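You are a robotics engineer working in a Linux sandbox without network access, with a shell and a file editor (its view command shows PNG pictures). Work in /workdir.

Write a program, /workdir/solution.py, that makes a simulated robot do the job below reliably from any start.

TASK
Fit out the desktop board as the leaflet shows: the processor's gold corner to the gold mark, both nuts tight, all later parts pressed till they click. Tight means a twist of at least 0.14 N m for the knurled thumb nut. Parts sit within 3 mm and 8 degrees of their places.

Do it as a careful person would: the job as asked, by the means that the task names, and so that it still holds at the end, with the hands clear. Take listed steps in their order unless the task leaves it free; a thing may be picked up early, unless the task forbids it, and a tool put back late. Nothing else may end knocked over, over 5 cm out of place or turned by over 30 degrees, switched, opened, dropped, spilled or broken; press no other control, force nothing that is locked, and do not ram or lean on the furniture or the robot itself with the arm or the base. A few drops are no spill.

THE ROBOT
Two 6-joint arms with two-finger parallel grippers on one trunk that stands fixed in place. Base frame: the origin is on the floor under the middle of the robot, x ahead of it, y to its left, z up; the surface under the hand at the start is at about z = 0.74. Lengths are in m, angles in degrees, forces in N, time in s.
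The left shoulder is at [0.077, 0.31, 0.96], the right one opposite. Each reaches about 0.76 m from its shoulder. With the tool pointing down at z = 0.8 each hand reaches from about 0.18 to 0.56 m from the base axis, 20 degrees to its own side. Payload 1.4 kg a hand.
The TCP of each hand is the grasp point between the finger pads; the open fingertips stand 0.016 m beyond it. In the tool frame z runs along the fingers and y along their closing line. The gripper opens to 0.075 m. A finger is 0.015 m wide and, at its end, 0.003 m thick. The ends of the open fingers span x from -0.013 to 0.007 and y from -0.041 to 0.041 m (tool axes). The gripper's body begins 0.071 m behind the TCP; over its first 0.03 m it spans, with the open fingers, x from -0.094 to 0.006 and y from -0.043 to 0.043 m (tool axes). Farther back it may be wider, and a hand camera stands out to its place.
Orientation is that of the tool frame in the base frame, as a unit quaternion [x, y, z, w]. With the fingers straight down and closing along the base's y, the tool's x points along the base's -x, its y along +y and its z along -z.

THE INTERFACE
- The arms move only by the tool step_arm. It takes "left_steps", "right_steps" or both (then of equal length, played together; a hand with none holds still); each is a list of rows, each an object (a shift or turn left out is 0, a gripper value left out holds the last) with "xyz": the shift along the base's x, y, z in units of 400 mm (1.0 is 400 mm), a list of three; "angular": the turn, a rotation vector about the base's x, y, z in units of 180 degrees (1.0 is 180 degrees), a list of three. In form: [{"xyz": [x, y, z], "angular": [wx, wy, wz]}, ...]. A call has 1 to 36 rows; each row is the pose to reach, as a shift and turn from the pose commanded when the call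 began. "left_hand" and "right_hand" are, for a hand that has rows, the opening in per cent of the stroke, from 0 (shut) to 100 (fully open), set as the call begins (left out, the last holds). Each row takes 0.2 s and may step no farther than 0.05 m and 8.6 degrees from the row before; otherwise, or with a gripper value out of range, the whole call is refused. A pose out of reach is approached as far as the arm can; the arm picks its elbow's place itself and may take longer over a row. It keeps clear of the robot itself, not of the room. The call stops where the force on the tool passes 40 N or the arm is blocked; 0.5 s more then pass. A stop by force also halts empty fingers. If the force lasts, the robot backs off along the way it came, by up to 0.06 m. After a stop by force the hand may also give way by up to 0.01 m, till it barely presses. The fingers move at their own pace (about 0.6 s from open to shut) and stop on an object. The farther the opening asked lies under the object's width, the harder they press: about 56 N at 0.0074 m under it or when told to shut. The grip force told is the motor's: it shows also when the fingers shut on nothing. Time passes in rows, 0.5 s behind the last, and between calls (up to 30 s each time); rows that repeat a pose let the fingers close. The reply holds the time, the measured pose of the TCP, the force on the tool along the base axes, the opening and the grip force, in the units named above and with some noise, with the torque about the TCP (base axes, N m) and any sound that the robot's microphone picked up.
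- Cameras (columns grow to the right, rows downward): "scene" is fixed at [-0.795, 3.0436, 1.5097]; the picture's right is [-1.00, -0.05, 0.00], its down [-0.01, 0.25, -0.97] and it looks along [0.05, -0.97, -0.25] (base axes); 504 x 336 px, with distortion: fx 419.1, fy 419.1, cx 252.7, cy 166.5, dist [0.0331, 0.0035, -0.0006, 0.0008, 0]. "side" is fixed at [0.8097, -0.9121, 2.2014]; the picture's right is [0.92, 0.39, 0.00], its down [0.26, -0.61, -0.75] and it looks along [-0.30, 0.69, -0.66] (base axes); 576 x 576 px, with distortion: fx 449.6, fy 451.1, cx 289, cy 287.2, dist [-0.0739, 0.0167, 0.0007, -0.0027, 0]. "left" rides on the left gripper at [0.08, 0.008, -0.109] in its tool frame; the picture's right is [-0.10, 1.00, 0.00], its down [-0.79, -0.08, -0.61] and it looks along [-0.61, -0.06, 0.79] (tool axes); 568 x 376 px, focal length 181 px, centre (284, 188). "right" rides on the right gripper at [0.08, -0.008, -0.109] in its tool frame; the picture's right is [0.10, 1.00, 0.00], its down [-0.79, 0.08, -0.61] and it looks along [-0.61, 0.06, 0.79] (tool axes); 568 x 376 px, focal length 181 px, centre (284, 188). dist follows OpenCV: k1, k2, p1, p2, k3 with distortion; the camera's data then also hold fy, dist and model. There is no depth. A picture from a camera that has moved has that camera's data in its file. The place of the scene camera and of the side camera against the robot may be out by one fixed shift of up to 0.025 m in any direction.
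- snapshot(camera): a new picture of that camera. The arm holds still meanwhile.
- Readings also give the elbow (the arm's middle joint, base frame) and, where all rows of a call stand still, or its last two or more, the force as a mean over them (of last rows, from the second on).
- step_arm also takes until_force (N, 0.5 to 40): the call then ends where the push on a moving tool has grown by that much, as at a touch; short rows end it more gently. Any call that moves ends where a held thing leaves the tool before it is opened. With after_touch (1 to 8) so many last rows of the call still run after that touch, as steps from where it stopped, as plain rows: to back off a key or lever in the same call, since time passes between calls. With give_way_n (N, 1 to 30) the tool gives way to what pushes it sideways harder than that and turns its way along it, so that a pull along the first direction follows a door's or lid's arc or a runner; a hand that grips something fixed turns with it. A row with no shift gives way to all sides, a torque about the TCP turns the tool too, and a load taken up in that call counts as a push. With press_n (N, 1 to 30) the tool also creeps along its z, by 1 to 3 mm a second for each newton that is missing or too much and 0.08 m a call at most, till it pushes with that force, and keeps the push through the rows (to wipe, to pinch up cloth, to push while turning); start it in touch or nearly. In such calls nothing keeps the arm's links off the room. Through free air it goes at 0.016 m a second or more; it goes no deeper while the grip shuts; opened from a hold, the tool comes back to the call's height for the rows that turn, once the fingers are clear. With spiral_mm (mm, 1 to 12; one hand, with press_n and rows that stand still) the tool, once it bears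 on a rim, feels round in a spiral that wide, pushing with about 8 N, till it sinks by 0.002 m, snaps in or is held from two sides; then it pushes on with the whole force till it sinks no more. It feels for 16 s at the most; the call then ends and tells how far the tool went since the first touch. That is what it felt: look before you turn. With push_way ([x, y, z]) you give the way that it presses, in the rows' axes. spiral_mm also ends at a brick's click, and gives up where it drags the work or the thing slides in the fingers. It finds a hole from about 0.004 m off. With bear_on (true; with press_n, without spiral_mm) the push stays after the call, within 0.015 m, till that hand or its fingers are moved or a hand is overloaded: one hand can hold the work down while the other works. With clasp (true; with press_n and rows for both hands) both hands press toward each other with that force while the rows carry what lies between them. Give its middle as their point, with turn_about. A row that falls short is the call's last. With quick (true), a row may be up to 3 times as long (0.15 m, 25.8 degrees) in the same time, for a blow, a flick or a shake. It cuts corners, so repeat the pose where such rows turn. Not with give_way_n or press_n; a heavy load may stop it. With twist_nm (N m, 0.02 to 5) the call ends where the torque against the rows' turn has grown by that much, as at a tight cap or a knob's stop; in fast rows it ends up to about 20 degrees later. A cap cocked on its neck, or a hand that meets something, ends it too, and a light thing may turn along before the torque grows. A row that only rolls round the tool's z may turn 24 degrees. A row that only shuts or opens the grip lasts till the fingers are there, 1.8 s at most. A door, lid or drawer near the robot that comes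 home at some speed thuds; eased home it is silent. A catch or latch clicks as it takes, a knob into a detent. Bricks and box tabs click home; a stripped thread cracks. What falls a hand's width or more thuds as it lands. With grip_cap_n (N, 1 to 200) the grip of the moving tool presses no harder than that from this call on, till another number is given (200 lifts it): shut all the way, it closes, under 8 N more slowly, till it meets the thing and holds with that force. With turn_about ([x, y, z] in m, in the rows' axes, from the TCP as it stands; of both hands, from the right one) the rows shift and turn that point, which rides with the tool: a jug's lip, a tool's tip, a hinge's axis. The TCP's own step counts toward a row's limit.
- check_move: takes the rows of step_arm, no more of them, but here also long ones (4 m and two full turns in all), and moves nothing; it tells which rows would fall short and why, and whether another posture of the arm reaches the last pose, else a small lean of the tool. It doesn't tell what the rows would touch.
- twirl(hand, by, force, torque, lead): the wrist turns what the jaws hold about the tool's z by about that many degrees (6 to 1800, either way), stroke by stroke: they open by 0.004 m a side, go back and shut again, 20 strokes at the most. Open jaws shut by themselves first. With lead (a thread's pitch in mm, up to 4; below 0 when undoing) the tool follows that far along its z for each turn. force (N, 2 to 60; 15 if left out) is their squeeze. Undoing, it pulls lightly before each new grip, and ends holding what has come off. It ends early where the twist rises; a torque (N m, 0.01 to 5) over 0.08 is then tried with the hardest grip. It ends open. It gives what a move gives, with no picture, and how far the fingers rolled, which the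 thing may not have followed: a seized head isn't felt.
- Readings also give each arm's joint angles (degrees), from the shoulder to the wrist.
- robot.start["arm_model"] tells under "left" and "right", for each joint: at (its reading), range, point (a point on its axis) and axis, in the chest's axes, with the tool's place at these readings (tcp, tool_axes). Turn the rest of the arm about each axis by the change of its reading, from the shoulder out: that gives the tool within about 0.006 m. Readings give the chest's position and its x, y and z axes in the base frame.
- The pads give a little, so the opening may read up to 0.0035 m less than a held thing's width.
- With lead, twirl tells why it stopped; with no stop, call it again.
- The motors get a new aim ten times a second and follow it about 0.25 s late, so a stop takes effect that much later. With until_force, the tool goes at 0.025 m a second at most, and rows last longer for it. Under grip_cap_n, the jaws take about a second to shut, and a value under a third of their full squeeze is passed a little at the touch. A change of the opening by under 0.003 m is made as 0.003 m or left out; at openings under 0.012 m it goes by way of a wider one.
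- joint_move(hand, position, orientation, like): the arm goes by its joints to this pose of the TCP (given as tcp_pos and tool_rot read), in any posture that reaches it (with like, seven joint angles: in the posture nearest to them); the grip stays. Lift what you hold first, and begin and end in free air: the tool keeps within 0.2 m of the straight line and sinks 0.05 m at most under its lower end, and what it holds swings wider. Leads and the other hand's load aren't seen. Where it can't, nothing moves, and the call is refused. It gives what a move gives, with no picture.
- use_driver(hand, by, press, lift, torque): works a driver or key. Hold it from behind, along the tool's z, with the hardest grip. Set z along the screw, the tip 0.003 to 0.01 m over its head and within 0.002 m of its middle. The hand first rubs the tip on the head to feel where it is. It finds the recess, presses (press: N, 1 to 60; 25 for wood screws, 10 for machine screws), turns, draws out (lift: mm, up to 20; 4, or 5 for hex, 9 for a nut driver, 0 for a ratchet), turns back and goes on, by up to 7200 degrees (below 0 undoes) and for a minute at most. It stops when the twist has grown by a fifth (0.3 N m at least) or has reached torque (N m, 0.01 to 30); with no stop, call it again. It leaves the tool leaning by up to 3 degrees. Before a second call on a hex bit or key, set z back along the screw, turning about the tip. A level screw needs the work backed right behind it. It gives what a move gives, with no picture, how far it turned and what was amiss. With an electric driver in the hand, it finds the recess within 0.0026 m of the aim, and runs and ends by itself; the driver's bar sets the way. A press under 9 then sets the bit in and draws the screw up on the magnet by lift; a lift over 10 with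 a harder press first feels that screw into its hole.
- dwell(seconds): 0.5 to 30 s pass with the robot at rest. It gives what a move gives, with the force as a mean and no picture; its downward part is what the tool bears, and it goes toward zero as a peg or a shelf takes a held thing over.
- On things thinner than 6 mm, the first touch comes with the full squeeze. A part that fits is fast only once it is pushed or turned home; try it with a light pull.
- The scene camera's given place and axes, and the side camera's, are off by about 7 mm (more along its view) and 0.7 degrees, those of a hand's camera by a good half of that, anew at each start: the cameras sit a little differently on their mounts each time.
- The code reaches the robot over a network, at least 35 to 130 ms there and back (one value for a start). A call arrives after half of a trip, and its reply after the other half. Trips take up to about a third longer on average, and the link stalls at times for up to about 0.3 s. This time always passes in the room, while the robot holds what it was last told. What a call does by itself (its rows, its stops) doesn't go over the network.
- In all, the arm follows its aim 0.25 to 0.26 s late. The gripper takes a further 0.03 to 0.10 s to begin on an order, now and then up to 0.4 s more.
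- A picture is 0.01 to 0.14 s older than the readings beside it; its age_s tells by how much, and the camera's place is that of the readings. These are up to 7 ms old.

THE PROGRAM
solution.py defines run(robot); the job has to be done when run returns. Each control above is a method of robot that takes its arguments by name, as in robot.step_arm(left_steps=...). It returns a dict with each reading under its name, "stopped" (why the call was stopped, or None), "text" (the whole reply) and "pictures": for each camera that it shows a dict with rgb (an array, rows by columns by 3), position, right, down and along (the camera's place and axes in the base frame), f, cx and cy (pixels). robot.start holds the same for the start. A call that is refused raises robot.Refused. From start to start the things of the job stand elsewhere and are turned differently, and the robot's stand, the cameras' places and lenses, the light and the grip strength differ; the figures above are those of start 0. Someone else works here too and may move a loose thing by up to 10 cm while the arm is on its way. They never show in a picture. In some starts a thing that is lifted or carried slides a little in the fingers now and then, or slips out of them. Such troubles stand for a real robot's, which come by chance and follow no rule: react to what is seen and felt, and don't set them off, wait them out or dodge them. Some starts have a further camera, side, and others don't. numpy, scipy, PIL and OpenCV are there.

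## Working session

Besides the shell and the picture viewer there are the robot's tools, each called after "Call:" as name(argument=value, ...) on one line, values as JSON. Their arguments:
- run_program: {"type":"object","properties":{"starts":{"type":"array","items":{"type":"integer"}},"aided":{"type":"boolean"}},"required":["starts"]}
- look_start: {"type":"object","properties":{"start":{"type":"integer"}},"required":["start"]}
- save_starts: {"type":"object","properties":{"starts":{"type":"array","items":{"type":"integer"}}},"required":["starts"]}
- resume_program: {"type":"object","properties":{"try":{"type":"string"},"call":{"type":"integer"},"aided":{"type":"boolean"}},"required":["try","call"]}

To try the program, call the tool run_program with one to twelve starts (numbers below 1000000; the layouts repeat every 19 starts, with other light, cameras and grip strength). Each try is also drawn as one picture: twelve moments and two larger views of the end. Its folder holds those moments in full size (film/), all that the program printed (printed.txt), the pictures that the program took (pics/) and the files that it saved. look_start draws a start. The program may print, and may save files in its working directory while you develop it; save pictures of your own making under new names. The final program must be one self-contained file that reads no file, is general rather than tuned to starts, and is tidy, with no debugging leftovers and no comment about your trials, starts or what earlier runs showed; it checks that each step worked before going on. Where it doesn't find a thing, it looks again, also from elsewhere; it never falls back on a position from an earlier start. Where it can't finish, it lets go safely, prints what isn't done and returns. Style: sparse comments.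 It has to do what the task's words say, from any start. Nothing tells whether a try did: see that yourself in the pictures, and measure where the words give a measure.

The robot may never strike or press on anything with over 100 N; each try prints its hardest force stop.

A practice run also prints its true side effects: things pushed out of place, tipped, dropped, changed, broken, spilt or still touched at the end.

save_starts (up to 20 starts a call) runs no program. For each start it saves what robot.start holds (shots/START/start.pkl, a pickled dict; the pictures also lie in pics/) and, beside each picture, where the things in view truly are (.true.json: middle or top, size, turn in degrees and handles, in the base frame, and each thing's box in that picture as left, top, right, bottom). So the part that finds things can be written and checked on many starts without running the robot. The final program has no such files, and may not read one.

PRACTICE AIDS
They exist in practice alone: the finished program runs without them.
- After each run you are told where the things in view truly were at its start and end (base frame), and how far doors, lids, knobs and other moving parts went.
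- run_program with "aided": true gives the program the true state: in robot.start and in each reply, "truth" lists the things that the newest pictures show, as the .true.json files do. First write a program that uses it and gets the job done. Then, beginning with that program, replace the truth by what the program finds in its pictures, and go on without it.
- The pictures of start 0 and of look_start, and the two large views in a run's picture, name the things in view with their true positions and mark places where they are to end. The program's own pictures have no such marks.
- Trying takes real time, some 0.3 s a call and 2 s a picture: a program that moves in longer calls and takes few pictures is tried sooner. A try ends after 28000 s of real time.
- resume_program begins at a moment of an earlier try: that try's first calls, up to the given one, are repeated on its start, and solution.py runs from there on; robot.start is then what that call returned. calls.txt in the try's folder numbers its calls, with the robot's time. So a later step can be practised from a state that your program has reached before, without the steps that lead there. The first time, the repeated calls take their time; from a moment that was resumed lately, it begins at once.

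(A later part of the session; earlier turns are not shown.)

```bash
cd /workdir && cat src/n_look.py
```

```text
# ---------------------------------------------------------------- looking

LOOK_ALIKE = {'thumb nut', 'buzzer'}
HARD_TO_SEE = {'long heat sink', 'drive heat sink', 'clock cell', 'video card'}


def about(T, point, covariance):
    """The covariance of a pose from one about a point, both in the outer axes."""
    A = carry(T[:3, 3] - point)
    return A @ covariance @ A.T


def lying_doubt(part, T, across, up, tilt, yaw):
    if part.sight is not part.kind:
        tilt, yaw = 0.2, 0.8
    return about(T, apply(T, part.model.middle), spread(np.array([across, across, up]), np.array([tilt, tilt, yaw])))


class Lookout:
    """Both hands as carriers of cameras."""

    def __init__(self, robot):
        self.cal = Calibration({side: nominal_mount(side) for side in SIDE})
        self.hands = {side: Hand(robot, side, self.cal) for side in SIDE}
        for side, hand in self.hands.items():
            hand.other = self.hands[OTHER[side]]
        self.steps, self.scene, self.watching = leaflet(), None, False
        self.kinds = [kind for step in self.steps for kind in step]

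    def go(self, hand, T, terrain, opening=None):
        self.watching = False
        hand.other.park(terrain)
        hand.travel(T, terrain, opening)

    def sight_fingers(self, view):
        """Tells the calibration where the camera sits, from the fingers in its picture."""
        camera, blocked = view.camera, view.blocked
        view.camera, view.blocked = self.cal.mount(view.side), blocked | (np.arange(HEIGHT) >= 232)[:, None]
        fit = Fit(fingers(view.opening), np.eye(4), spread(8, 0.8), [view],
                  rounds=(1, 1) if self.cal.fingers[view.side] else (3, 2, 1, 1))
        if fit.share > 0.6:
            noise = np.linalg.inv(fit.information + np.linalg.inv(spread(30, 5))) + spread(0.2, 0.2)
            self.cal.add_fingers(view.side, inv(view.camera) @ fit.T, np.linalg.inv(noise))
            self.cal.solve()
        view.camera, view.blocked = camera, blocked

    def sight_board(self, hand):
        """Takes a picture for the calibration and for finding things."""
        view, cal = hand.look(), self.cal
        self.sight_fingers(view)
        hand.frame(view)
        if cal.sightings[hand.side]:
            fit = Fit(BOARD, cal.board, 4 * view.doubt, [view], view.hand, (2, 1, 1))
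        else:
            fit = max((Fit(BOARD, cal.board, view.doubt, [view], view.hand, (3, 2, 2, 1, 1), T)
                       for T in search_board(view)[:2] + [cal.board]), key=lambda f: f.share)
        note('sight', hand.side, fit.share, fit.count)
        if fit.share > 0.55 and fit.count > 60:
            cal.add_board(view, fit)
            view.board = inv(view.camera) @ fit.T
            cal.solve(3)
        return view

    def board_in(self, hand, view):
        """Fits the board to a picture. The hand keeps the last pose that it made out from its present place."""
        scene, held = self.scene, [(h.part.model, h.load) for h in self.hands.values() if h.part is not None]
        start, fits = scene.board if hand.board is None else hand.board, []
        shift = start @ inv(scene.board)
        others = view.hand + held + [(model, shift @ T) for model, T in scene.things()]
        for doubt, rounds in ((spread(1, 0.1), (2, 1, 1)), (spread(4, 0.4), (4, 3, 2, 1, 1))):
            if not fits or fits[0].share < 0.58:
                fits.append(Fit(BOARD, scene.board, 4 * view.doubt + doubt, [view], others, rounds, start))
        fit = max(fits, key=lambda f: f.share + 0.03 * (f is fits[0]))
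        hand.board = fit.T if fit.share > 0.33 and fit.count > 40 else start
        note('board', fit.share, fit.count, difference(fit.T, scene.board), len(fits))
        return fit

    def look(self, hand):
        """A picture taken in free air, which also serves the calibration."""
        view = hand.look()
        fit = self.board_in(hand, view)
        if fit.share > 0.6 and fit.count > 150:
            relative = inv(view.camera) @ fit.T
            self.cal.add_board(view, fit)
            self.cal.solve(1)
            hand.frame(view)
            hand.board = view.camera @ relative
        return view

    def unsteadiness(self, view, T):
        """The covariance of a pose, as a picture shows it, that comes from the doubt about the camera's place."""
        return about(T, self.cal.board[:3, 3], view.doubt)

    def viewpoints(self, hand, terrain, target, distance):
        """Free poses of the tool that show a place, each with its readings and the cost of its distance and posture."""
        radial, mount = np.arctan2(*(target - shoulder(hand.side))[1::-1]), self.cal.mount(hand.side)
        yaw, tilt, roll, right, down, far = np.random.default_rng(0).uniform(
            (-50 * DEG, -20 * DEG, -108 * DEG, -0.8, -0.75, 0), (50 * DEG, 70 * DEG, 108 * DEG, 0.8, -0.2, 1), (12000, 6)).T
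        R, far = pointing(radial + yaw, tilt, roll), 1 + 1.3 * far ** 2
        sight = (R @ mount[:3, :3] @ np.c_[right, down, 1 + 0 * far][..., None])[..., 0]
        sight /= norm(sight)[:, None]
        T = pose(R, target - sight * (distance * far)[:, None] - R @ mount[:3, 3])
        q, room = self.cal.reach(hand.side, T)
        cost = 2 * (far - 1) + 0.6 * right ** 2 + 2 * (down + 0.3) ** 2 + 0.1 * norm(q - hand.q) + 0.1 * abs(roll)
        ok = np.flatnonzero(room > 6 * DEG)
        for balls in (hand.balls(0.075)[::7], hand.balls(0.075)):
            ok = ok[terrain.headroom(T[ok], balls) > hand.ROOM + 0.001]
        return T[ok], q[ok], cost[ok], sight[ok]

    def viewpoint(self, hand, terrain, target, distance, unlike=(), along=Z):
        """The cost and the tool's pose for a steep, free view of a place, unlike some others and fairly along an axis."""
        T, _, cost, sight = self.viewpoints(hand, terrain, target, distance)
        ray = target - sight[:, None] * np.linspace(0.03, distance, 25)[:, None]
        cost = cost + 4 * (1 + sight[:, 2]) + 3 * (terrain.distance(ray).min(1) < 0.003) + 6 * lack(abs(sight @ along), 0.75)
        for view in unlike:
            cost += 3 * lack(norm(target - sight * distance - view.camera[:3, 3]), distance)
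        return (cost.min(), T[cost.argmin()]) if len(cost) else (np.inf, None)

    def crossing_view(self, holder, tool, terrain, unlike=()):
        """The other tool's pose for a view of the held part that adds the most to the holder's own, if there is one."""
        hand, kind, load = holder.other, holder.part.kind, tool @ holder.grasp.G[0]
        target, mount = apply(load, kind.model.middle * (1, 1, 0.7)), self.cal.mount(holder.other.side)
        T, q, cost, sight = self.viewpoints(hand, terrain, target, 0.13 + 0.5 * kind.radius)
        own = target - (tool @ self.cal.mount(holder.side))[:3, 3]
        cost = cost / 2 - np.log(1.01 - (sight @ own / norm(own)) ** 2) + 2 * lack(-sight[:, 2], 0.5)
        for other in unlike:
            cost += 4 * lack(norm((T @ mount)[:, :3, 3] - (other @ mount)[:3, 3]), 0.12)
        ok = np.argsort(cost)
        ok = ok[hand.room(q[ok], terrain, 0.075, 0.035) > hand.ROOM][:600] if len(ok) else ok
        seen = in_view(kind, load, (T[ok] @ mount)[:, :3, 3], [(tool, holder.opening)], terrain)
        return T[ok[np.argmin(cost[ok] - 2 * np.log(seen + 0.01))]] if len(ok) else None

    def table_places(self, side):
        return apply(self.cal.board, np.array([(0.12, 0.2, 0), (0.2, 0.3, 0), (0.08, 0.37, 0), (-0.16, 0.33, 0), (-0.17, 0.1, 0)]) * (1, SIDE[side], 1))

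    def survey(self):
        cal, views = self.cal, []
        overhead = Terrain([], 0.83)
        self.hands['left'].drive([self.hands['left'].parking])
        for side in ('right', 'left'):
            hand, s = self.hands[side], SIDE[side]
            hand.travel(pose(pointing(-15 * s * DEG, 25 * DEG), (0.44, 0.09 * s - 0.05, 0.95)), overhead)
            views.append(self.sight_board(hand))
            for yaw, tilt, roll, (x, y, z) in ((45, 10, -50, (-0.07, 0.07, 0.9)), (10, 45, 20, (0.05, 0.09, 0.9)),
                                               (30, 15, 80, (-0.08, 0.1, 0.91))):
                T = pose(pointing(-s * yaw * DEG, tilt * DEG, -s * roll * DEG), cal.board[:3, 3] * (1, 1, 0) + (x, s * y, z))
                while cal.reach(side, T)[1] < 6 * DEG:
                    T = shifted(T, 0.03 * (shoulder(side) - T[:3, 3]) * (1, 1, 0))
                hand.travel(T, overhead)
                views.append(self.sight_board(hand))
            if len(cal.sightings[side]) < 2:
                raise Stuck('the board was not found')
            terrain = Terrain([(Model([box((160, 400), 640, (0, 300), WHITE)]), cal.board)], 0.825)
            for place in self.table_places(side):
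                hand.travel(self.viewpoint(hand, terrain, place, 0.22)[1], terrain)
                views.append(self.sight_board(hand))
            hand.park(terrain)
        for view in views:
            self.hands[view.side].frame(view)
        self.scene = Scene(cal.board, self.kinds, views)
        self.take_stock(views)

    def take_stock(self, views):
        """Finds all loose parts anew, with closer looks at what is in doubt or was out of sight."""
        scene, visited = self.scene, [np.zeros(3)]
        loose = [part for part in scene.parts if part.state == 'loose']
        scene.find(loose, views)
        for rounds in range(4):
            before = len(views)
            note('stock', ' '.join('%s(%d,%d)%.2f' % (p.kind.name[:6], *p.middle[:2] * 1e3, p.trust) if p.T is not None else p.kind.name + '?' for p in loose))
            for part in loose:
                if part.T is not None and part.trust < (1 if part.kind.name in LOOK_ALIKE else 0.45):
                    close = self.close_up(part, ())
                    views = views + close
                    if close and not self.examine(part, close):
                        part.trust = 0
            if rounds < 3 and any(part.trust < 0.3 for part in loose):
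                scene.find([part for part in loose if part.trust < 0.3], views)
                for place in sorted(scene.unexplained(views), key=lambda p: p[1]) * any(part.trust < 0.3 for part in loose):
                    if norm(np.array(visited) - place).min() > 0.045:
                        visited.append(place)
                        views = views + self.glance(place, 0.16)
                scene.find([part for part in loose if part.trust < 0.3], views)
            if len(views) == before:
                break

    def glance(self, place, distance, *wishes):
        """A picture of a place from close by, with the free hand that sees it best, as a list of one or none."""
        terrain = self.scene.terrain()
        (_, T), hand = min(((self.viewpoint(hand, terrain, place, distance, *wishes), hand) for hand in self.hands.values()
                            if hand.part is None), key=lambda o: o[0][0] + norm(place - shoulder(o[1].side)))
        if T is None:
            return []
        self.go(hand, T, terrain, 0.075)
        return [self.look(hand)]

    def close_up(self, part, unlike):
        along = part.T[:3, 2] if part.kind.name == 'buzzer' else Z
        return self.glance(part.middle, 0.125 + 0.7 * part.kind.radius, unlike, along)

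    def best_fit(self, part, views, place, reach, but):
        """The merit of the part's best fit near a place, which is over 1 if it passes, and its pose."""
        scene, kind, around = self.scene, part.kind, self.scene.around(but)
        others, guesses = lambda view: view.hand + around, [(part.T, 1)]
        doubts = {'home': ((3, 0.7, 0.5, 1.5), (7, 1, 2, 3)), 'astray': ((2, 2, 3, 3), (6, 4, 12, 12)),
                  'loose': ((3, 0.7, 1.5, 6), (5, 1, 4, 12))}[part.state]
        if part.state == 'loose':
            found = scene.search(kind, views, place, reach + 0.15 * kind.radius, scene.hider(but), 4)
            guesses = [(scene.settle(kind, T), share) for T, _, share in found if share > max(0.12, found[0][2] - 0.25)]
        fits = [(seek(part.sight, T, *[lying_doubt(part, T, *doubt) + self.unsteadiness(views[0], T) for doubt in doubts], views, others), share) for T, share in guesses]
        fits.sort(key=lambda f: -f[0].worth - 0.5 * f[1])
        note('examine', kind.name, [(f.look, f.share, share) for f, share in fits], fits and fits[0][0].T, fits and err(part, fits[0][0].T), view=views[-1], show=[(part.model, f.T) for f, _ in fits])
        if not fits or not fits[0][0].sure or fits[0][0].look + fits[0][1] / 2 < 0.65:
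            return 0, None
        fit, strict = fits[0][0], part.state == 'loose' and kind.name not in HARD_TO_SEE
        return (fit.look + fit.share / 2) / (0.95 if strict else 0.72), dot_up(kind, fit.T, views, others)

    def examine(self, part, views):
        """Sets the part's pose from close pictures, or that of another part that turns out to lie there. Tells whether it is there."""
        place, rivals = part.middle, {}
        found = [(*self.best_fit(part, views, place, 0.006, [part]), part)]
        if part.state == 'loose' and found[0][0] < 1.25:
            for other in sorted(self.scene.parts, key=lambda p: -p.trust):
                alike = {part.kind.name, other.kind.name} <= LOOK_ALIKE
                if other.state == 'loose' and other.kind is not part.kind and (alike or other.T is None and other.kind.name not in HARD_TO_SEE):
                    rivals[other.kind] = other
            found += [(*self.best_fit(other, views, place, 0.014, [part, other]), other) for other in rivals.values()]
        merit, T, winner = max(found, key=lambda f: f[0] - 0.12 * (f[2] is not part))
        if merit < 1 + 0.12 * (winner is not part):
            return False
        winner.T, winner.trust = T, 1
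        if winner is not part:
            part.decoys.append(place)
            part.lose(part.last)
        return winner is part

    def locate(self, part):
        """Sets the part's pose from close by. Where it isn't found, the search goes wider and wider."""
        scene, views, wider = self.scene, [], 0
        for tries in range(12):
            if part.T is not None:
                place, close = part.middle, []
                for _ in range(2):
                    close = self.close_up(part, close) if part.T is not None else []
                    views += close
                    scene.review(close, part)
                    if close and self.examine(part, close):
                        return scene.find_missing(close, 0.3)
                if part.state == 'home' and tries == 0:
                    pad = scene.pads[part.home[0]][1]
                    views += [view for x in (-0.08, 0.08) for view in self.glance(apply(pad, x * X), 0.24)]
                    scene.find_pad(part.home[0], views, scene.grounds(views))
                    note('pad', difference(scene.pads[part.home[0]][1], pad))
                else:
                    part.decoys += [place] * (part.state == 'loose')
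                    part.lose(place if wider == 0 else part.last)
            elif wider == 0 and part.last is not None:
                wider, views = 1, views + self.glance(part.last, 0.26)
            elif wider == 1:
                wider = 2
                for shift in 0.08 * np.array([X, Y, -X, -Y]):
                    views += self.glance(part.last + shift, 0.2)
            else:
                if wider > 3:
                    part.decoys = []
                if wider > 5:
                    break
                self.take_stock([view for side in SIDE for place in self.table_places(side) for view in self.glance(place, 0.22)])
                views, wider = [], wider + 2
            if part.T is None:
                scene.find_missing(views)
                note('refind', part.T)
        raise Stuck('the %s was not found' % part.kind.name)

    def in_hand(self, hand, views, around):
        """Measures how the hand holds its part. The first view is its own."""
        kind, tool, n = hand.part.kind, views[0].tool, len(views)
        axes, T, others = np.kron(np.eye(2), tool[:3, :3]), tool @ hand.prior, lambda view: view.hand + around
        doubts = [about(T, apply(tool, ANCHOR), axes @ spread(np.array(shift), np.array(angle)) @ axes.T) for shift, angle in (
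            ((1.2 * n, 0.4, n), (0.5 * n, 1.5, 0.5 * n)), ((4, 0.6, 4), (3, 7, 3)))]
        fit = seek(kind, T, *doubts, views, others)
        for view in views: note('in hand', '%.2f/%.2f/%.1f' % (fit.look, fit.share, fit.seen) + '!' * fit.surprise, difference(inv(tool) @ fit.T, hand.prior), view=view, show=[(hand.part.model, fit.T)])
        if fit.surprise and not fit.sure:
            hand.grasp.G[0] = hand.prior
            return fit
        righted = dot_up(kind, fit.T, views, others)
        hand.grasp.G[0] = inv(tool) @ righted
        if fit.surprise or righted is not fit.T:
            hand.prior = hand.grasp.G[0].copy()
        return fit

    def watch(self, holder, tool, terrain, unlike=()):
        """Sets the free hand where its camera shows the held part from another side."""
        hand, T = holder.other, self.crossing_view(holder, tool, terrain, unlike)
        note('watch', T)
        self.watching = T is not None
        if self.watching:
            hand.travel(T, terrain, 0.075)

    def side_views(self, hand, board):
        """The watching hand's picture, if there is one, placed to agree with this pose of the board."""
        if not self.watching:
            return []
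        view = hand.other.look()
        fit = self.board_in(hand.other, view)
        shift = board @ inv(hand.other.board)
        view.camera, view.hand[0] = shift @ view.camera, (view.hand[0][0], shift @ view.tool)
        return [view] * bool(fit.share > 0.45 and fit.count > 80)

    def sight_seat(self, hand, free=False):
        """Measures the held part and the board together. Tells the board's pose and the part's fit."""
        view, scene = self.look(hand) if free else hand.look(), self.scene
        if not free:
            self.board_in(hand, view)
        board = hand.board
        seated = [(p.model, board @ inv(scene.board) @ p.T) for p in scene.parts if p.state == 'seated']
        return board, self.in_hand(hand, [view] + self.side_views(hand, board), [(BOARD, board)] + seated)
```

```bash
cd /workdir && cat src/o_pick.py
```

```text
# ---------------------------------------------------------------- taking hold

EASY_REACH, DRAG_FORCE, HIDDEN = 0.63, 4, 0.15


def squared(G, planned):
    """A measured grasp as the closing fingers leave it: centred between them and square to them."""
    miss = planned @ inv(G)
    slip, turned = ANCHOR - apply(miss, ANCHOR), -rotvec(miss[:3, :3])[1]
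    return pose(ry(turned), ANCHOR + slip * (1, 0, 1)) @ shifted(planned, -ANCHOR)


class Beside:
    """The room beside a hand that holds a part in the air."""

    def __init__(self, terrain, hand):
        self.terrain, self.hand, self.from_tool, self.from_part = terrain, hand, inv(hand.tool), inv(hand.load)

    def clearance(self, poses, balls):
        points, model = apply(poses, balls[:, :3]), self.hand.part.model
        beyond = abs(apply(self.from_part, points) - model.middle) - (model.high - model.low) / 2
        gaps = np.min([*hand_distance(apply(self.from_tool, points), self.hand.opening), norm(np.maximum(beyond, 0))], 0)
        return np.minimum((gaps - balls[:, 3]).min(1), self.terrain.clearance(poses, balls))

    def way_out(self, T, opening):
        """How far open fingers have to draw back to be clear."""
        depths = np.arange(0.008, 0.06, 0.002)
        swept = np.vstack([opened(FINGER_BALLS, opening * share) for share in (0, 0.5, 1)])
        clear = self.clearance(T @ pose(p=-np.outer(depths, Z)), swept) > 0.005
        return depths[clear.argmax() if clear.any() else -1]


class Handler(Lookout):
    """Picks parts up, passes them from hand to hand and lays them down."""

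    library = {}

    def grasps(self, kind):
        if kind not in self.library:
            self.library = {kind: grasps_of(kind)}
        return self.library[kind]

    def planner(self, part):
        return Planner(self.cal, self.scene, part, self.grasps(part.kind))

    def widest(self, T, grasp, terrain, least):
        """The widest opening for a grasp that leaves the fingers room."""
        slacks = np.linspace(min(least, grasp.play[0]), grasp.play[0], 6)
        room = terrain.clearance(shifted(T, 0.004 * Z), opened(FINGER_BALLS, grasp.width[0] + slacks))
        return min(grasp.width[0] + slacks[np.argmax(np.minimum(np.minimum(room, 0.006), slacks / 2) + 0.01 * slacks)], 0.075)

    def approach(self, hand, part, grasp, room, way, depth, doubts, around, safe):
        """Brings the open fingers round a part from depth away. Tells whether they got there."""
        prior, short = part.T, 0
        weights = np.array([1, min(0.005 / max(hand.opening - grasp.width[0], 0.001), 1), 1])
        for tries in range(6):
            view = self.look(hand)
            fit = seek(part.sight, prior, *[doubt + 2 * self.unsteadiness(view, prior) for doubt in doubts], [view], lambda v: v.hand + around)
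            note('again', '%.2f/%.2f/%.1f' % (fit.look, fit.share, fit.seen) + '!' * fit.surprise, difference(fit.T, prior), err(part, fit.T), 1e3 * np.sqrt(np.diag(self.unsteadiness(view, prior))[:3]), view=view, show=[(part.model, fit.T)])
            part.T = fit.T if fit.sure or not fit.surprise else part.T
            if part.kind.apart(part.T, prior)[0] > 0.012 or not safe(fit):
                return False
            T = part.T @ inv(grasp.G[0])
            hand.run_in(T, room, way, depth)
            miss = apply(inv(T) @ hand.tool, ANCHOR) - ANCHOR
            note('arrive', miss)
            if norm(miss * weights) < 0.0015 + 0.0003 * tries:
                return True
            short += (T[:3, :3] @ miss) @ way < -0.003
            hand.glide(shifted(T, -way * (depth + 0.008)), 0.012)
            if short > 2:
                break
        return False

    def close(self, hand, part, grasp, T, bounds):
        """Shuts the fingers on the part at the pose T. Tells whether they hold it at its width."""
        held = hand.shut()
        note('shut', hand.opening, grasp.width, hand.reply[hand.side + '_finger_force'])
        if not held or not bounds[0] < hand.opening - grasp.width[0] < bounds[1]:
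            return False
        hand.part, part.state = part, 'held'
        hand.prior = squared(inv(hand.tool) @ T, grasp.G[0])
        hand.grasp = Grasps(hand.prior[None].copy(), grasp.width, grasp.cost, grasp.play)
        return True

    def descend(self, hand, part, grasp, opening, depth):
        """Comes down on a lying part from depth above. Tells whether the fingers got there."""
        terrain = self.scene.terrain()
        self.go(hand, shifted(part.T @ inv(grasp.G[0]), (depth + 0.012) * Z), terrain, opening)
        home = part.state == 'home'
        doubts = [lying_doubt(part, part.T, *doubt) for doubt in ((2, 0.8, 0.7, 1.5), (6, 1, 2, 2 if home else 8))]
        return self.approach(hand, part, grasp, terrain, -Z, depth, doubts, self.scene.around([part]),
                             lambda fit: fit.sure or fit.seen < HIDDEN or home and fit.look > 0.35 and not fit.surprise)

    def lift(self, hand, part, entry, grasp, around, over=0.0008):
        """Comes down on a part as entry says, and lifts it in a grasp. Tells the hand if it then holds the part."""
        kind, terrain, T = part.kind, self.scene.terrain(), part.T @ inv(entry.G[0])
        opening, depth = self.widest(T, entry, around, PICKING), np.arange(0.008, 0.07, 0.004)
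        depth = depth[np.argmax(terrain.clearance(shifted(T, np.outer(depth, Z)), hand_balls(opening + 0.004)) - 0.007 > -depth / 15)]
        depth = max(depth, apply(part.T, kind.hull)[:, 2].max() - apply(T, FINGER_BALLS[:, :3])[:, 2].min() + 0.003)
        note('pick', kind.name, hand.side, T, entry.width[0], opening, depth)
        if not self.descend(hand, part, entry, opening, depth):
            return None
        held = self.close(hand, part, grasp, part.T @ inv(entry.G[0]) @ grasp.G[0], (-0.0048 - over, over))
        if not held:
            hand.grip(opening)
        hand.glide(shifted(hand.tool, (depth + 0.012) * Z))
        return hand if held else None

    def pick(self, part, planner):
        """Takes the part from where it lies. Tells the hand that holds it, if one does."""
        grasps, kind, loose = planner.grasps, part.kind, planner.loose
        poses = part.T @ kind.twins[:1 if kind.turns else None]
        standing = kind.name == 'video card' and part.state == 'home'
        ways = [grasps] + [grasps.leaning(angle * DEG) for angle in (12, 20, 28) if standing]
        rate = lambda side, choice: rate_stations(self.cal, side, choice, poses, planner.terrain, PICKING, loose)
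        pinches = np.where((grasps.width < 0.0015) & (part.T[2, 2] < 0.9), np.inf, 0)
        rated = {side: np.array([rate(side, way)[0] + way.cost + pinches for way in ways]) for side in SIDE}
        step = planner.best({side: (grasps, rated[side].min(0), planner.ends[side] - grasps.cost) for side in SIDE})
        note('plan', step.cost, step.taker is not None, step.rest is not None)
        far = min(norm((part.middle - shoulder(side))[:2]) for side in SIDE) - EASY_REACH
        if far > 0.02 and step.cost > min(ends.min() for ends in planner.ends.values()) + 11 and self.drag(part, planner.terrain):
            return None
        if step.side is None:
            return self.move_aside(part, planner.terrain)
        k = np.argmin(abs(grasps.G - step.grasp.G).sum((1, 2)))
        way = ways[rated[step.side][:, k].argmin()]
        part.T = poses[rate(step.side, way[[k]])[1][0]]
        hand = self.lift(self.hands[step.side], part, way[[k]], step.grasp, planner.terrain, 0.0008 if way is grasps else 0.006)
        if hand is None:
            grasps.shun(step.grasp.G[0])
        return hand

    def draggings(self, hand, part, terrain):
        """The ways to draw a part toward a shoulder, each as its cost, the hand, the touch on the part, and the shift."""
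        middle, outline, loose = part.middle, apply(part.T, part.kind.hull), self.scene.loose(part)
        own, floor, home = Terrain([(Model(part.kind.body), part.T)]), outline[:, 2].min(), shoulder(hand.side)
        radial = np.arctan2(*(middle - home)[1::-1])
        R = pointing(*[g.ravel() for g in np.meshgrid(radial + np.arange(-30, 31, 10) * DEG, np.arange(20, 67, 3) * DEG,
                                                      np.arange(-105, 106, 15) * DEG)])
        tips = FINGER_BALLS[(R[:, 2] @ FINGER_BALLS[:, :3].T).argmin(1), :3]
        R, tips = R[tips[:, 2] > 0.014], tips[tips[:, 2] > 0.014]
        for way in rz(radial + np.arange(105, 256, 15) * DEG) @ X:
            shifts = np.outer(np.arange(0.005, 0.111, 0.005), way)
            free = terrain.height(outline + shifts[:, None], 3).max(1) < floor + 0.002
            aside = abs(apply(inv(self.scene.board), outline + shifts[:, None])[..., 1] - self.scene.mat[:, 1].mean()).max(1)
            shifts = shifts[np.cumprod(free & (aside <= max(aside[0], np.ptp(self.scene.mat[:, 1]) / 2 - 0.005))) > 0]
            spots = middle - np.outer(np.arange(-0.02, 0.021, 0.003), way)
            spots[:, 2] = own.height(spots)
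            spots = spots[own.height(spots[:, None] + 0.004 * np.array([X, Y, -X, -Y])).min(1) > outline[:, 2].max() - 0.005]
            left = np.maximum(norm((middle + shifts - home)[:, :2]), EASY_REACH - 0.02)
            if not len(spots) or not len(left) or left.min() > norm((middle - home)[:2]) - 0.012:
                continue
            G = inv(pose(R, spots[:, None] + 0.002 * Z - (R @ tips[..., None])[..., 0])).reshape(-1, 4, 4) @ part.T
            foot = (outline[outline[:, 2] < floor + 0.0015] @ way).max() - spots @ way
            tipping = 5 * lack(foot, 0.008 + 0.7 * (spots[:, 2] - floor)) + 30 * norm((spots - middle)[:, :2])
            touches = Grasps(G, np.zeros(len(G)), np.repeat(tipping, len(R)) + 40 * left.min(), np.zeros(len(G)))
            for share in (0, 1, 0.5):
                T = shifted(part.T, share * shifts[left.argmin()])[None]
                touches.cost = touches.cost + rate_stations(self.cal, hand.side, touches, T, terrain, 0, loose, 1)[0]
                touches = touches[np.argsort(touches.cost)[:np.isfinite(touches.cost).sum()][:300]]
                if not len(touches):
                    break
            else:
                yield touches.cost[0], hand, touches[[0]], shifts[left.argmin()]

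    def drag(self, part, terrain):
        """Draws a far part nearer with the shut fingertips on its top. Tells whether there was a way to try it."""
        found = [way for hand in self.hands.values() for way in self.draggings(hand, part, terrain)]
        if not found:
            return False
        _, hand, touch, shift = min(found, key=lambda f: f[0])
        note('drag', hand.side, _, part.T @ inv(touch.G[0]), shift)
        if self.descend(hand, part, touch, 0, 0.008):
            point = apply(hand.tool, ANCHOR)
            hand.push(point, (DRAG_FORCE / 2, hand.sink(0.003, point)))
            path = hand.line(hand.tool, shifted(hand.tool, shift), 0.005)
            hand.drive(hand.ahead(path) + np.array([hand.bearing(DRAG_FORCE, point, q) - hand.aim_for(q) for q in path[1:]]))
            note('dragged', apply(hand.tool, ANCHOR) - point, hand.force)
            went = apply(hand.tool, ANCHOR) - point
            part.T = shifted(part.T, went * (1, 1, 0))
            if went[2] < -0.012:
                part.lose(part.middle - 0.7 * went * (1, 1, 0))
            hand.relax(apply(hand.tool, ANCHOR))
        hand.glide(shifted(hand.tool, 0.025 * Z))
        return True

    def move_aside(self, part, terrain):
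        """Takes a part that lies awkwardly in whatever way it can be had, and lays it down within easy reach."""
        found, middle, corners = [], part.middle, np.vstack([apply(part.T, solid.corners) for solid in part.kind.body])
        yaw, tilt, roll, rise = [g.ravel() for g in np.meshgrid(
            np.arange(-30, 31, 5) * DEG, np.arange(0, 59, 2) * DEG, np.arange(-90, 91, 15) * DEG, np.arange(0, 9, 1.5) * MM)]
        for hand in self.hands.values():
            R = pointing(np.arctan2(*(middle - shoulder(hand.side))[1::-1]) + yaw, tilt, roll)
            width = np.ptp(R[:, :, 1] @ corners.T, axis=1)
            G = inv(pose(R, middle + np.outer(rise - 0.001, Z) - R @ ANCHOR)) @ part.T
            holds = Grasps(G, width, 300 * rise + 60 * width + 6 * abs(R[:, 2, 1]), np.minimum(0.075 - width, 0.016))[width < WIDEST]
            cost = rate_stations(self.cal, hand.side, holds, part.T[None], terrain, PICKING)[0] + holds.cost if len(holds) else []
            found += [(cost[k], hand, holds[[k]]) for k in varied(np.array(cost), 10)[:1]]
        if not found:
            raise Stuck('the %s lies out of reach' % part.kind.name)
        _, hand, hold = min(found, key=lambda f: f[0])
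        if self.lift(hand, part, hold, hold, terrain, 0.012):
            self.lay_down(hand)

    def hand_over(self, giver, step, terrain):
        """Passes the part to the other hand. Tells whether that has taken it."""
        taker, part, scene = giver.other, giver.part, self.scene
        self.go(giver, step.meeting, terrain)
        own = self.in_hand(giver, [giver.look()], scene.around())
        part.T, width, unknown = giver.load, step.taker.width[0], own.covariance * 2
        T, expected = part.T @ inv(step.taker.G[0]), part.T
        opening, room = width + min(HANDING, step.taker.play[0]), Beside(terrain, giver)
        depth = room.way_out(T, opening)
        note('hand over', giver.side, giver.tool, T, width, depth, hands_apart(giver.grasp, step.taker))
        doubt = unknown + about(part.T, part.middle, spread(1.8, 1.2))

        def safe(fit):
            slip = unknown @ np.linalg.solve(doubt, difference(part.T, expected))
            giver.grasp.G[0] = giver.prior = inv(giver.tool) @ moved(expected, slip)
            return (fit.sure or own.sure) and hands_apart(giver.grasp, step.taker)[0] > 0.0008

        if hands_apart(giver.grasp, step.taker)[0] < 0.0008:
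            return False
        try:
            taker.travel(T @ pose(p=-max(STAND_OFF, depth + 0.015) * Z), terrain, opening)
        except Stuck:
            note('no way to meet')
            return False
        taken = (self.approach(taker, part, step.taker, room, T[:3, 2], depth, (doubt, 6 * doubt), scene.around(), safe)
                 and self.close(taker, part, step.taker, part.T, (-0.003, 0.0015) if part.kind.turns else (-0.0016, 0)))
        keeper, leaver = (taker, giver) if taken else (giver, taker)
        leaver.part = None
        leaver.grip(giver.grasp.width[0] + min(HANDING, giver.grasp.play[0]) if taken else opening)
        depth = Beside(terrain, keeper).way_out(leaver.tool, leaver.opening)
        leaver.glide(leaver.tool @ pose(p=-max(STAND_OFF, depth + 0.015) * Z))
        leaver.park(terrain)
        return taken

    def release(self, hand, T, terrain, state):
        part, hand.part, hand.droop = hand.part, None, np.zeros(6)
        hand.grip(self.widest(hand.tool, hand.grasp, terrain, LETTING_GO))
        part.T, part.state = T, state
        depth = apply(T, part.kind.hull)[:, 2].max() - apply(hand.tool, FINGER_BALLS[:, :3])[:, 2].min()
        hand.glide(shifted(hand.tool, (depth + 0.02) * Z))

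    def set_down(self, hand, T, terrain):
        self.go(hand, shifted(T, 0.012 * Z) @ inv(hand.grasp.G[0]), terrain)
        hand.sink(hand.load[2, 3] - T[2, 3] + 0.001, T[:3, 3])
        note('lay down', T, hand.load)
        self.release(hand, T, terrain, 'loose')

    def lay_down(self, hand):
        """Puts the held part on a free place of the mat or the rack: on a rest if it can, else as low as the fingers allow."""
        kind, planner, yaws = hand.part.kind, self.planner(hand.part), np.arange(12)[:, None] * 30 * DEG
        spots = planner.spots(0.025)
        spots = spots[np.argsort(norm(spots - shoulder(hand.side) * (1, 0.7, 1) - 0.38 * X))[:60]]
        steady, others = [np.vstack([kind.lying(rest, yaws, spots).reshape(-1, 4, 4) for rest in rests]) for rests in (kind.steady, RESTS)]
        upright = np.vstack([pose(pointing(yaw, 15 * DEG), spots) for yaw in yaws[:, 0]]) @ hand.grasp.G[0]
        outline = np.vstack([kind.hull, apply(inv(hand.grasp.G[0]), opened(FINGER_BALLS, hand.opening)[:, :3])])
        upright[:, 2, 3] = np.tile(spots[:, 2], 12) - (outline @ upright[0, 2, :3]).min()
        for poses in map(planner.free, (steady, others, upright)):
            cost = rate_holds(self.cal, hand.side, hand.grasp, shifted(poses, 0.002 * Z), planner.terrain, LETTING_GO, planner.loose)
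            if np.isfinite(cost).any():
                return self.set_down(hand, poses[cost.argmin()], planner.terrain)
        raise Stuck('there is no place to lay the %s down' % kind.name)
```

```bash
cd /workdir && cat src/p_seat.py src/q_job.py
```

```text
# ---------------------------------------------------------------- seating

SEARCH = MM * np.array([(0, 0, 0)] * 2 + [(r * np.cos(a), r * np.sin(a), 0) for r, a in zip(
    0.6 * np.sqrt(np.arange(2, 24)), np.arange(22) * 137.5 * DEG)])
TIP = np.array([-0.75, 0, 15.5]) * MM
NUT_OPENING, PITCH, STROKE_STEP, LOOSE_TURNS, MOST_TURNS = 0.032, 0.0008, 6.9 * DEG, 5.9, 12


class Fitter(Handler):
    """Sets parts into their seats, presses them home and turns the nuts."""

    def line_up(self, hand, entry, terrain, board):
        """Brings the part just over its entry, so that the shoulder alone will lower it in. Tells the board's pose if it could."""
        def miss():
            point = apply(board, entry[:3, 3])
            swing, gap = jacobian(hand.side, hand.q, point)[:3, 1], hand.load[:3, 3] - point
            turn = difference(hand.load, board @ entry)[3:]
            askew = max(abs(turn[2]) * hand.part.kind.foot - 0.0006, 0) + 0.012 * max(norm(turn[:2]) - 2 * DEG, 0)
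            note('line up', (gap - swing * gap[2] / swing[2])[:2], gap[2], askew)
            return norm(gap - swing * gap[2] / swing[2]) + max(-gap[2], 0) + max(gap[2] - 0.008, 0) + askew

        for tries in range(10):
            goal = board @ entry @ inv(hand.grasp.G[0])
            if self.cal.reach(hand.side, goal)[1] < -DEG:
                return None
            q = self.cal.readings(hand.side, goal)
            q[1] += 0.004 / jacobian(hand.side, q, apply(board, entry[:3, 3]))[2, 1]
            hand.run_in(self.cal.tool(hand.side, q), terrain)
            if miss() < 0.0011 + 0.0001 * tries:
                board = self.sight_seat(hand)[0]
                if miss() < 0.0007 + 0.0001 * tries:
                    break
        return board if miss() < 0.005 else None

    def seating(self, hand, seats, terrain):
        """The cost of bringing the held part home in its present grasp, if need be but for a last press, and the best seat."""
        for short in (0, 0.002):
            cost, twin = rate_seats(self.cal, hand.side, hand.grasp, shifted(seats, short * Z), terrain)
            if np.isfinite(cost[0]):
                break
        return cost + 1500 * short, twin[0]

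    def present(self, hand, entry, terrain):
        """Holds the part over its entry, where both cameras make it out. Tells the board's pose."""
        self.go(hand, shifted(self.scene.board @ entry, 0.02 * Z) @ inv(hand.grasp.G[0]), terrain)
        places, scores = [], []
        for tries in range(4):
            if tries < 3:
                self.watch(hand, shifted(hand.tool, -0.018 * Z), terrain, places)
            else:
                hand.other.travel(places[np.argmax(scores)], terrain)
            board, fit = self.sight_seat(hand, True)
            places.append(hand.other.tool)
            scores.append(fit.look + fit.share / 2)
            if not self.watching or scores[-1] > 0.72 - 0.05 * tries or tries == 2 and np.argmax(scores) == 2:
                break
        if scores[-1] < 0.5:
            raise Stuck('the %s cannot be made out in the fingers' % hand.part.kind.name)
        return board

    def gone_in(self, hand, seat, depth, terrain, felt=None):
        """Looks whether the held part is inside its seat, or over it with the fingers resting on something: 1 if so, a half if it may be."""
        kind, seen = hand.part.kind, self.sight_seat(hand)[0]
        miss, shift = difference(hand.load, seen @ seat), self.scene.board @ inv(seen)
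        height, aside = miss[2] if felt is None else (felt + 2 * miss[2]) / 3, norm(miss[:2])
        room = terrain.clearance(shift @ hand.tool, opened(FINGER_BALLS, hand.opening))
        note('peck' if felt is not None else 'no click', felt, miss, room, err(hand.part, shift @ hand.load))
        if room < 0.0012 and aside < 0.0012 and height < depth + (0.004 if kind.broad else -0.001):
            return 1
        if felt is None:
            hand.part.presses += 1
            return int(height < depth + min(0.0006 * hand.part.presses - 0.0026, 0.0005) and aside < 0.0025)
        if height < max((depth + kind.stop) / 2 + 0.0005, 0.0036 * kind.clicks) and aside < 0.0025 + kind.clicks * (0.0017 + 0.003 * kind.broad):
            return 1
        return 0.5 * (height < depth and aside < 0.0015)

    def seat(self, hand, seat, terrain, offsets):
        """Tries to set the held part into a seat, which is given in the board's frame. Tells whether it went in and was let go."""
        part, kind = hand.part, hand.part.kind
        level = seat[2, 3] < part.seat[2, 3] + 1e-6
        depth = kind.entry if level else JUST_INSIDE
        entry, stop, first = shifted(seat, depth * Z), shifted(seat, kind.stop * Z), hand.grasp.G[0].copy()
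        board = self.present(hand, entry, terrain)
        for offset in offsets:
            distance, angle = kind.apart(hand.grasp.G[0], first)
            if angle > 10 * DEG or (distance > 0.003 or angle > 4 * DEG) and np.isinf(self.seating(hand, (board @ seat)[None], terrain)[0]):
                break
            board = self.line_up(hand, shifted(entry, offset), terrain, board)
            if board is None:
                break
            point, clicks = apply(board, seat[:3, 3]), hand.clicks
            touch = hand.sink(hand.load[2, 3] - point[2] - depth + 0.001, point)
            home = self.cal.readings(hand.side, shifted(self.cal.tool(hand.side, touch), (kind.stop + 0.001 - depth) * Z))
            hand.push(point, (3, touch), (7.5, home))
            inside = hand.clicks > clicks or self.gone_in(hand, seat, depth, terrain, hand.load[2, 3] - point[2] + 0.0026)
            if inside and kind.clicks and level:
                hand.press((15, 22, 29), point, home, clicks)
            hand.relax(point)
            if inside == 1 and kind.clicks and level and hand.clicks == clicks:
                inside = self.gone_in(hand, seat, depth, terrain)
            if inside == 1 or hand.clicks > clicks:
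                self.release(hand, self.scene.board @ (stop if level else part.seat), terrain, 'seated')
                part.fast, part.turns = hand.clicks > clicks, 0
                return True
            hand.glide(shifted(hand.tool, (point[2] + depth + 0.01 - hand.load[2, 3]) * Z))
        hand.glide(shifted(hand.tool, 0.02 * Z))
        return False

    def sits(self, part, view):
        """Looks whether a part that was let go sits in its seat, or so that a press can bring it home."""
        scene, kind, views = self.scene, part.kind, [view]
        high, askew = (kind.entry, 8 * DEG) if kind.clicks else (min(kind.entry / 2, 0.003), 3.5 * DEG)
        while True:
            view, hand = views[-1], self.hands[views[-1].side]
            self.board_in(hand, view)
            board = hand.board
            shift = board @ inv(scene.board)
            T, around = shift @ part.T, [(model, shift @ T) for model, T in scene.around([part])]
            doubts, both = [lying_doubt(part, T, *doubt) for doubt in ((0.7, 1.5, 2, 2), (4, 3, 8, 8))], [view] + self.side_views(hand, board)
            fit = seek(kind, T, *doubts, both, lambda v: v.hand + around)
            miss = fit.T[:3, 3] - T[:3, 3]
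            for view in both: note('sits', '%.2f/%.2f/%.1f' % (fit.look, fit.share, fit.seen) + '!' * fit.surprise, difference(fit.T, T), err(part, inv(shift) @ fit.T), view=view, show=[(part.model, fit.T)])
            if fit.sure and norm(miss[:2]) < (0.005 if kind.broad and kind.clicks else 0.002) and miss[2] < high and kind.apart(fit.T, T)[1] < askew:
                return True
            more = self.close_up(part, views) if len(views) < 3 else []
            if not more:
                break
            views += more
        part.T, part.state = inv(shift) @ fit.T if fit.sure else part.T, 'astray'
        return False

    def press_home(self, part):
        """Presses on a part with the shut fingers till it clicks. Tells the hand that did."""
        terrain, found = self.scene.terrain(), []
        top = part.T[:3, 3].copy()
        top[2] = terrain.height(top, 2)
        yaw, tilt, roll = [g.ravel() * DEG for g in np.meshgrid(np.arange(-30, 31, 15), np.arange(-20, 56, 5), np.arange(-90, 91, 30))]
        for hand in self.hands.values():
            R = pointing(np.arctan2(*(top - shoulder(hand.side))[1::-1]) + yaw, tilt, roll)
            T = pose(R, top - R @ TIP + np.outer(abs(R[:, 2, :2]) @ (0.00625, 0.0027), Z))
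            room = np.minimum(*[self.cal.reach(hand.side, shifted(T, rise * Z))[1] for rise in (0, 0.02)])
            free = terrain.clearance(shifted(T, 0.005 * Z), hand_balls(0)[12:])
            cost = np.where((room > DEG) & (free > 0.003), 2 * lack(room, 12 * DEG) + 2 * lack(free, 0.008), np.inf)
            cost += abs(tilt) + 0.3 * abs(roll) + abs(yaw * tilt) + 2 * norm(top - shoulder(hand.side))
            found.append((cost.min(), hand, T[cost.argmin()]))
        cost, hand, T = min(found, key=lambda f: f[0])
        if not np.isfinite(cost):
            raise Stuck('the %s is out of reach for a press' % part.kind.name)
        self.go(hand, shifted(T, 0.02 * Z), terrain, 0)
        self.look(hand)
        T, clicks = hand.board @ inv(self.scene.board) @ T, hand.clicks
        for tries in range(4):
            hand.run_in(shifted(T, 0.004 * Z), terrain)
            if norm(hand.tool[:2, 3] - T[:2, 3]) < 0.0015:
                break
        point = apply(T, TIP)
        home = hand.sink(hand.tool[2, 3] - T[2, 3], point)
        hand.push(point, (5, home))
        hand.press((15, 23, 30, 36, 41), point, home, clicks)
        hand.relax(point)
        hand.glide(shifted(hand.tool, 0.02 * Z))
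        part.fast = hand.clicks > clicks
        note('pressed', hand.side, T, part.fast)
        return hand

    def strokes(self, part, home):
        """The hand that can turn a nut the farthest at one go, and its poses in the nut's frame from first to last."""
        terrain, found = self.scene.terrain([part]), []
        for hand, depth, tilt in itertools.product(self.hands.values(), (0.012, 0.009, 0.006), np.arange(-20, 51, 5) * DEG):
            radial = np.arctan2(*(home[:3, 3] - shoulder(hand.side))[1::-1])
            R = pointing(radial + np.arange(22, -23, -1) * STROKE_STEP, tilt)
            T = pose(R, home[:3, 3] + (part.model.high[2] - depth) * Z - R @ ANCHOR)
            room = np.minimum(*[self.cal.reach(hand.side, shifted(T, rise * Z))[1] for rise in (0, 0.03)])
            free = terrain.clearance(T, hand_balls(NUT_OPENING))
            ease = np.minimum(room / (20 * DEG), free / 0.008)
            for count in (7, 11, 15, 19):
                least = np.lib.stride_tricks.sliding_window_view(ease, count).min(1)
                if least.max() > 0.2:
                    worth = np.log(count) - 2 * lack(least.max(), 1) + 60 * depth - 0.4 * abs(tilt)
                    found.append((worth, hand, inv(home) @ T[least.argmax():][:count]))
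        if not found:
            raise Stuck('the nut is out of reach')
        return max(found, key=lambda f: f[0])[1:]

    def screw(self, part, most):
        """Turns a nut stroke by stroke, till it has made so many turns or is tight."""
        home = self.scene.board @ part.seat
        hand, stroke = self.strokes(part, home)
        terrain, stops = self.scene.terrain(), 0
        height = lambda: max(part.kind.stop - PITCH * part.turns, 0)
        note('strokes', hand.side, len(stroke), home @ stroke[0])
        self.go(hand, shifted(home @ stroke[0], (height() + 0.03) * Z), terrain, NUT_OPENING)
        self.look(hand)
        place = pose(home[:3, :3], apply(hand.board, part.seat[:3, 3]))
        hand.run_in(shifted(place @ stroke[0], height() * Z), terrain, -Z, 0.02)
        while True:
            path = [self.cal.readings(hand.side, T) for T in shifted(place @ stroke, height() * Z)]
            gap = hand.tool[:3, 3] - self.cal.tool(hand.side, path[0])[:3, 3]
            if not hand.shut() or hand.opening < 0.012:
                part.state = 'astray'
                break
            start = hand.tool
            aims = [aim + hand.bearing(3, place[:3, 3], q) - hand.aim_for(q) for aim, q in zip(hand.ahead(path), path[1:])]
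            reply = hand.drive(aims, twist_nm=0.2 + 0.08 * stops)
            turned = -difference(hand.tool, start)[5]
            part.turns += turned / (2 * np.pi)
            note('stroke', gap, hand.opening, turned / DEG, reply[hand.side + '_ft_torque'][2] * 100, part.turns)
            stops = stops + 1 if 'torque' in (reply['stopped'] or '') else 0
            part.fast = stops >= (2 if part.turns > LOOSE_TURNS - 0.3 else 4)
            if part.fast or part.turns > most:
                break
            back = path[:max(int(turned / STROKE_STEP), 1)][::-1]
            hand.drive([hand.aim_for(hand.q)] * 3 + hand.ahead([hand.q] + back), opening=NUT_OPENING)
        hand.drive([hand.aim_for(hand.q)] * 3, opening=NUT_OPENING)
        hand.glide(shifted(hand.tool, 0.035 * Z))
        part.T = shifted(home, height() * Z)
        if part.turns > MOST_TURNS:
            part.state = 'astray'


# ---------------------------------------------------------------- the job

class Job(Fitter):
    def fetch(self, part):
        """Picks a part up. Tells the hand that holds it."""
        for hand in self.hands.values():
            if hand.part is part:
                return hand
        if any(hand.part for hand in self.hands.values()):
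            raise Stuck('a hand is not free')
        for _ in range(7):
            self.locate(part)
            hand = self.pick(part, self.planner(part))
            if hand:
                return hand
        part.decoys.append(part.middle)
        part.lose(part.middle)
        raise Stuck('the %s could not be picked up' % part.kind.name)

    def arrange(self, part):
        """Fetches the part and passes it on till a hand can seat it. Tells that hand, the seat that it can reach, and the terrain."""
        hand, misses = self.fetch(part), 0
        planner = self.planner(part)
        for _ in range(7):
            self.in_hand(hand, [hand.look()], self.scene.around())
            cost, twin = self.seating(hand, planner.seats, planner.terrain)
            step = planner.best({hand.side: (hand.grasp, np.zeros(1), cost)})
            note('next', cost, step.cost, step.taker is not None, step.rest is not None)
            if step.side is None or misses > 2:
                break
            if step.rest is not None:
                self.set_down(hand, step.rest, planner.terrain)
                part.layings += 1
                hand = self.fetch(part)
                planner = self.planner(part)
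            elif step.taker is None:
                return hand, part.seat @ part.kind.seatings[twin], planner.terrain
            elif self.hand_over(hand, step, planner.terrain):
                hand = hand.other
            else:
                planner.grasps.shun(step.taker.G[0])
                planner, misses = self.planner(part), misses + 1
        raise Stuck('there is no way to get the %s to its place' % part.kind.name)

    def insert(self, part):
        """Brings a part into its seat and lets go of it."""
        part.layings = 0
        for offsets in np.split(SEARCH, 3):
            hand, seat, terrain = self.arrange(part)
            if self.seat(hand, seat, terrain, offsets):
                if not part.fast and self.sits(part, hand.look()):
                    part.fast = not part.kind.clicks and not part.kind.stop
                return
        self.grasps(part.kind).shun(hand.grasp.G[0])
        raise Stuck('the %s does not go into its place' % part.kind.name)

    def waits(self, part):
        """Whether a nut is run down and has to wait for the other one, so that the cooler stays level."""
        fellows = [p for p in self.scene.parts if p.kind is part.kind and p.state != 'seated']
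        return part.state == 'seated' and part.turns > LOOSE_TURNS and bool(fellows)

    def fasten(self, part):
        if part.kind.stop:
            alone = any(p.kind is part.kind and p.state != 'seated' for p in self.scene.parts)
            return self.screw(part, LOOSE_TURNS if alone else MOST_TURNS)
        for _ in range(2):
            hand = self.press_home(part)
            if part.fast or not self.sits(part, hand.look()):
                return
        part.state = 'astray'

    def free_hands(self):
        for hand in list(self.hands.values()) * 2:
            try:
                if hand.part is not None:
                    self.lay_down(hand)
            except Slipped:
                self.mislay(hand)
            except Exception as trouble:
                note('STUCK', trouble if isinstance(trouble, Stuck) else traceback.format_exc()[-700:])
                print('The %s hand cannot let go: %s' % (hand.side, trouble))

    def mislay(self, hand):
        """Gives up a part that has left the fingers."""
        part, place = hand.part, apply(hand.load, hand.part.model.middle)
        note('SLIP', part.kind.name, hand.load)
        hand.part = None
        part.lose(np.r_[place[:2], TABLE_Z + 0.01])
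        hand.glide(shifted(hand.tool, 0.02 * Z))

    def fit_part(self, part):
        """Some tries to bring a part into its seat and make it fast."""
        for _ in range(3):
            if part.fast or self.waits(part):
                return
            try:
                if part.state != 'seated':
                    self.insert(part)
                if part.state == 'seated' and not part.fast:
                    self.fasten(part)
            except Slipped as slip:
                self.mislay(slip.hand)
            except Exception as trouble:
                note('STUCK', trouble if isinstance(trouble, Stuck) else traceback.format_exc()[-700:])
                print('Trouble with the %s: %s' % (part.kind.name, trouble))
                self.free_hands()

    def work(self):
        self.survey()
        for step in self.steps:
            parts = [part for part in self.scene.parts if part.kind in step]
            for part in parts * 3:
                self.fit_part(part)
            if not all(part.fast for part in parts):
                raise Stuck('a step of the leaflet could not be finished')

    def withdraw(self):
        """Lets go of everything and takes the hands out of the way."""
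        for hand in self.hands.values():
            try:
                self.free_hands()
                hand.park(self.scene.terrain() if self.scene else Terrain([], 0.83))
            except Exception as trouble:
                print('The %s hand stays where it is: %s' % (hand.side, trouble))


def run(robot):
    job = Job(robot)
    try:
        job.work()
    except Exception as trouble:
        print('Stopped:', trouble)
    job.withdraw()
    undone = [part.kind.name for part in job.scene.parts if not part.fast] if job.scene else ['everything']
    print('Not done: ' + ', '.join(undone) if undone else 'The board is fitted out.')
```

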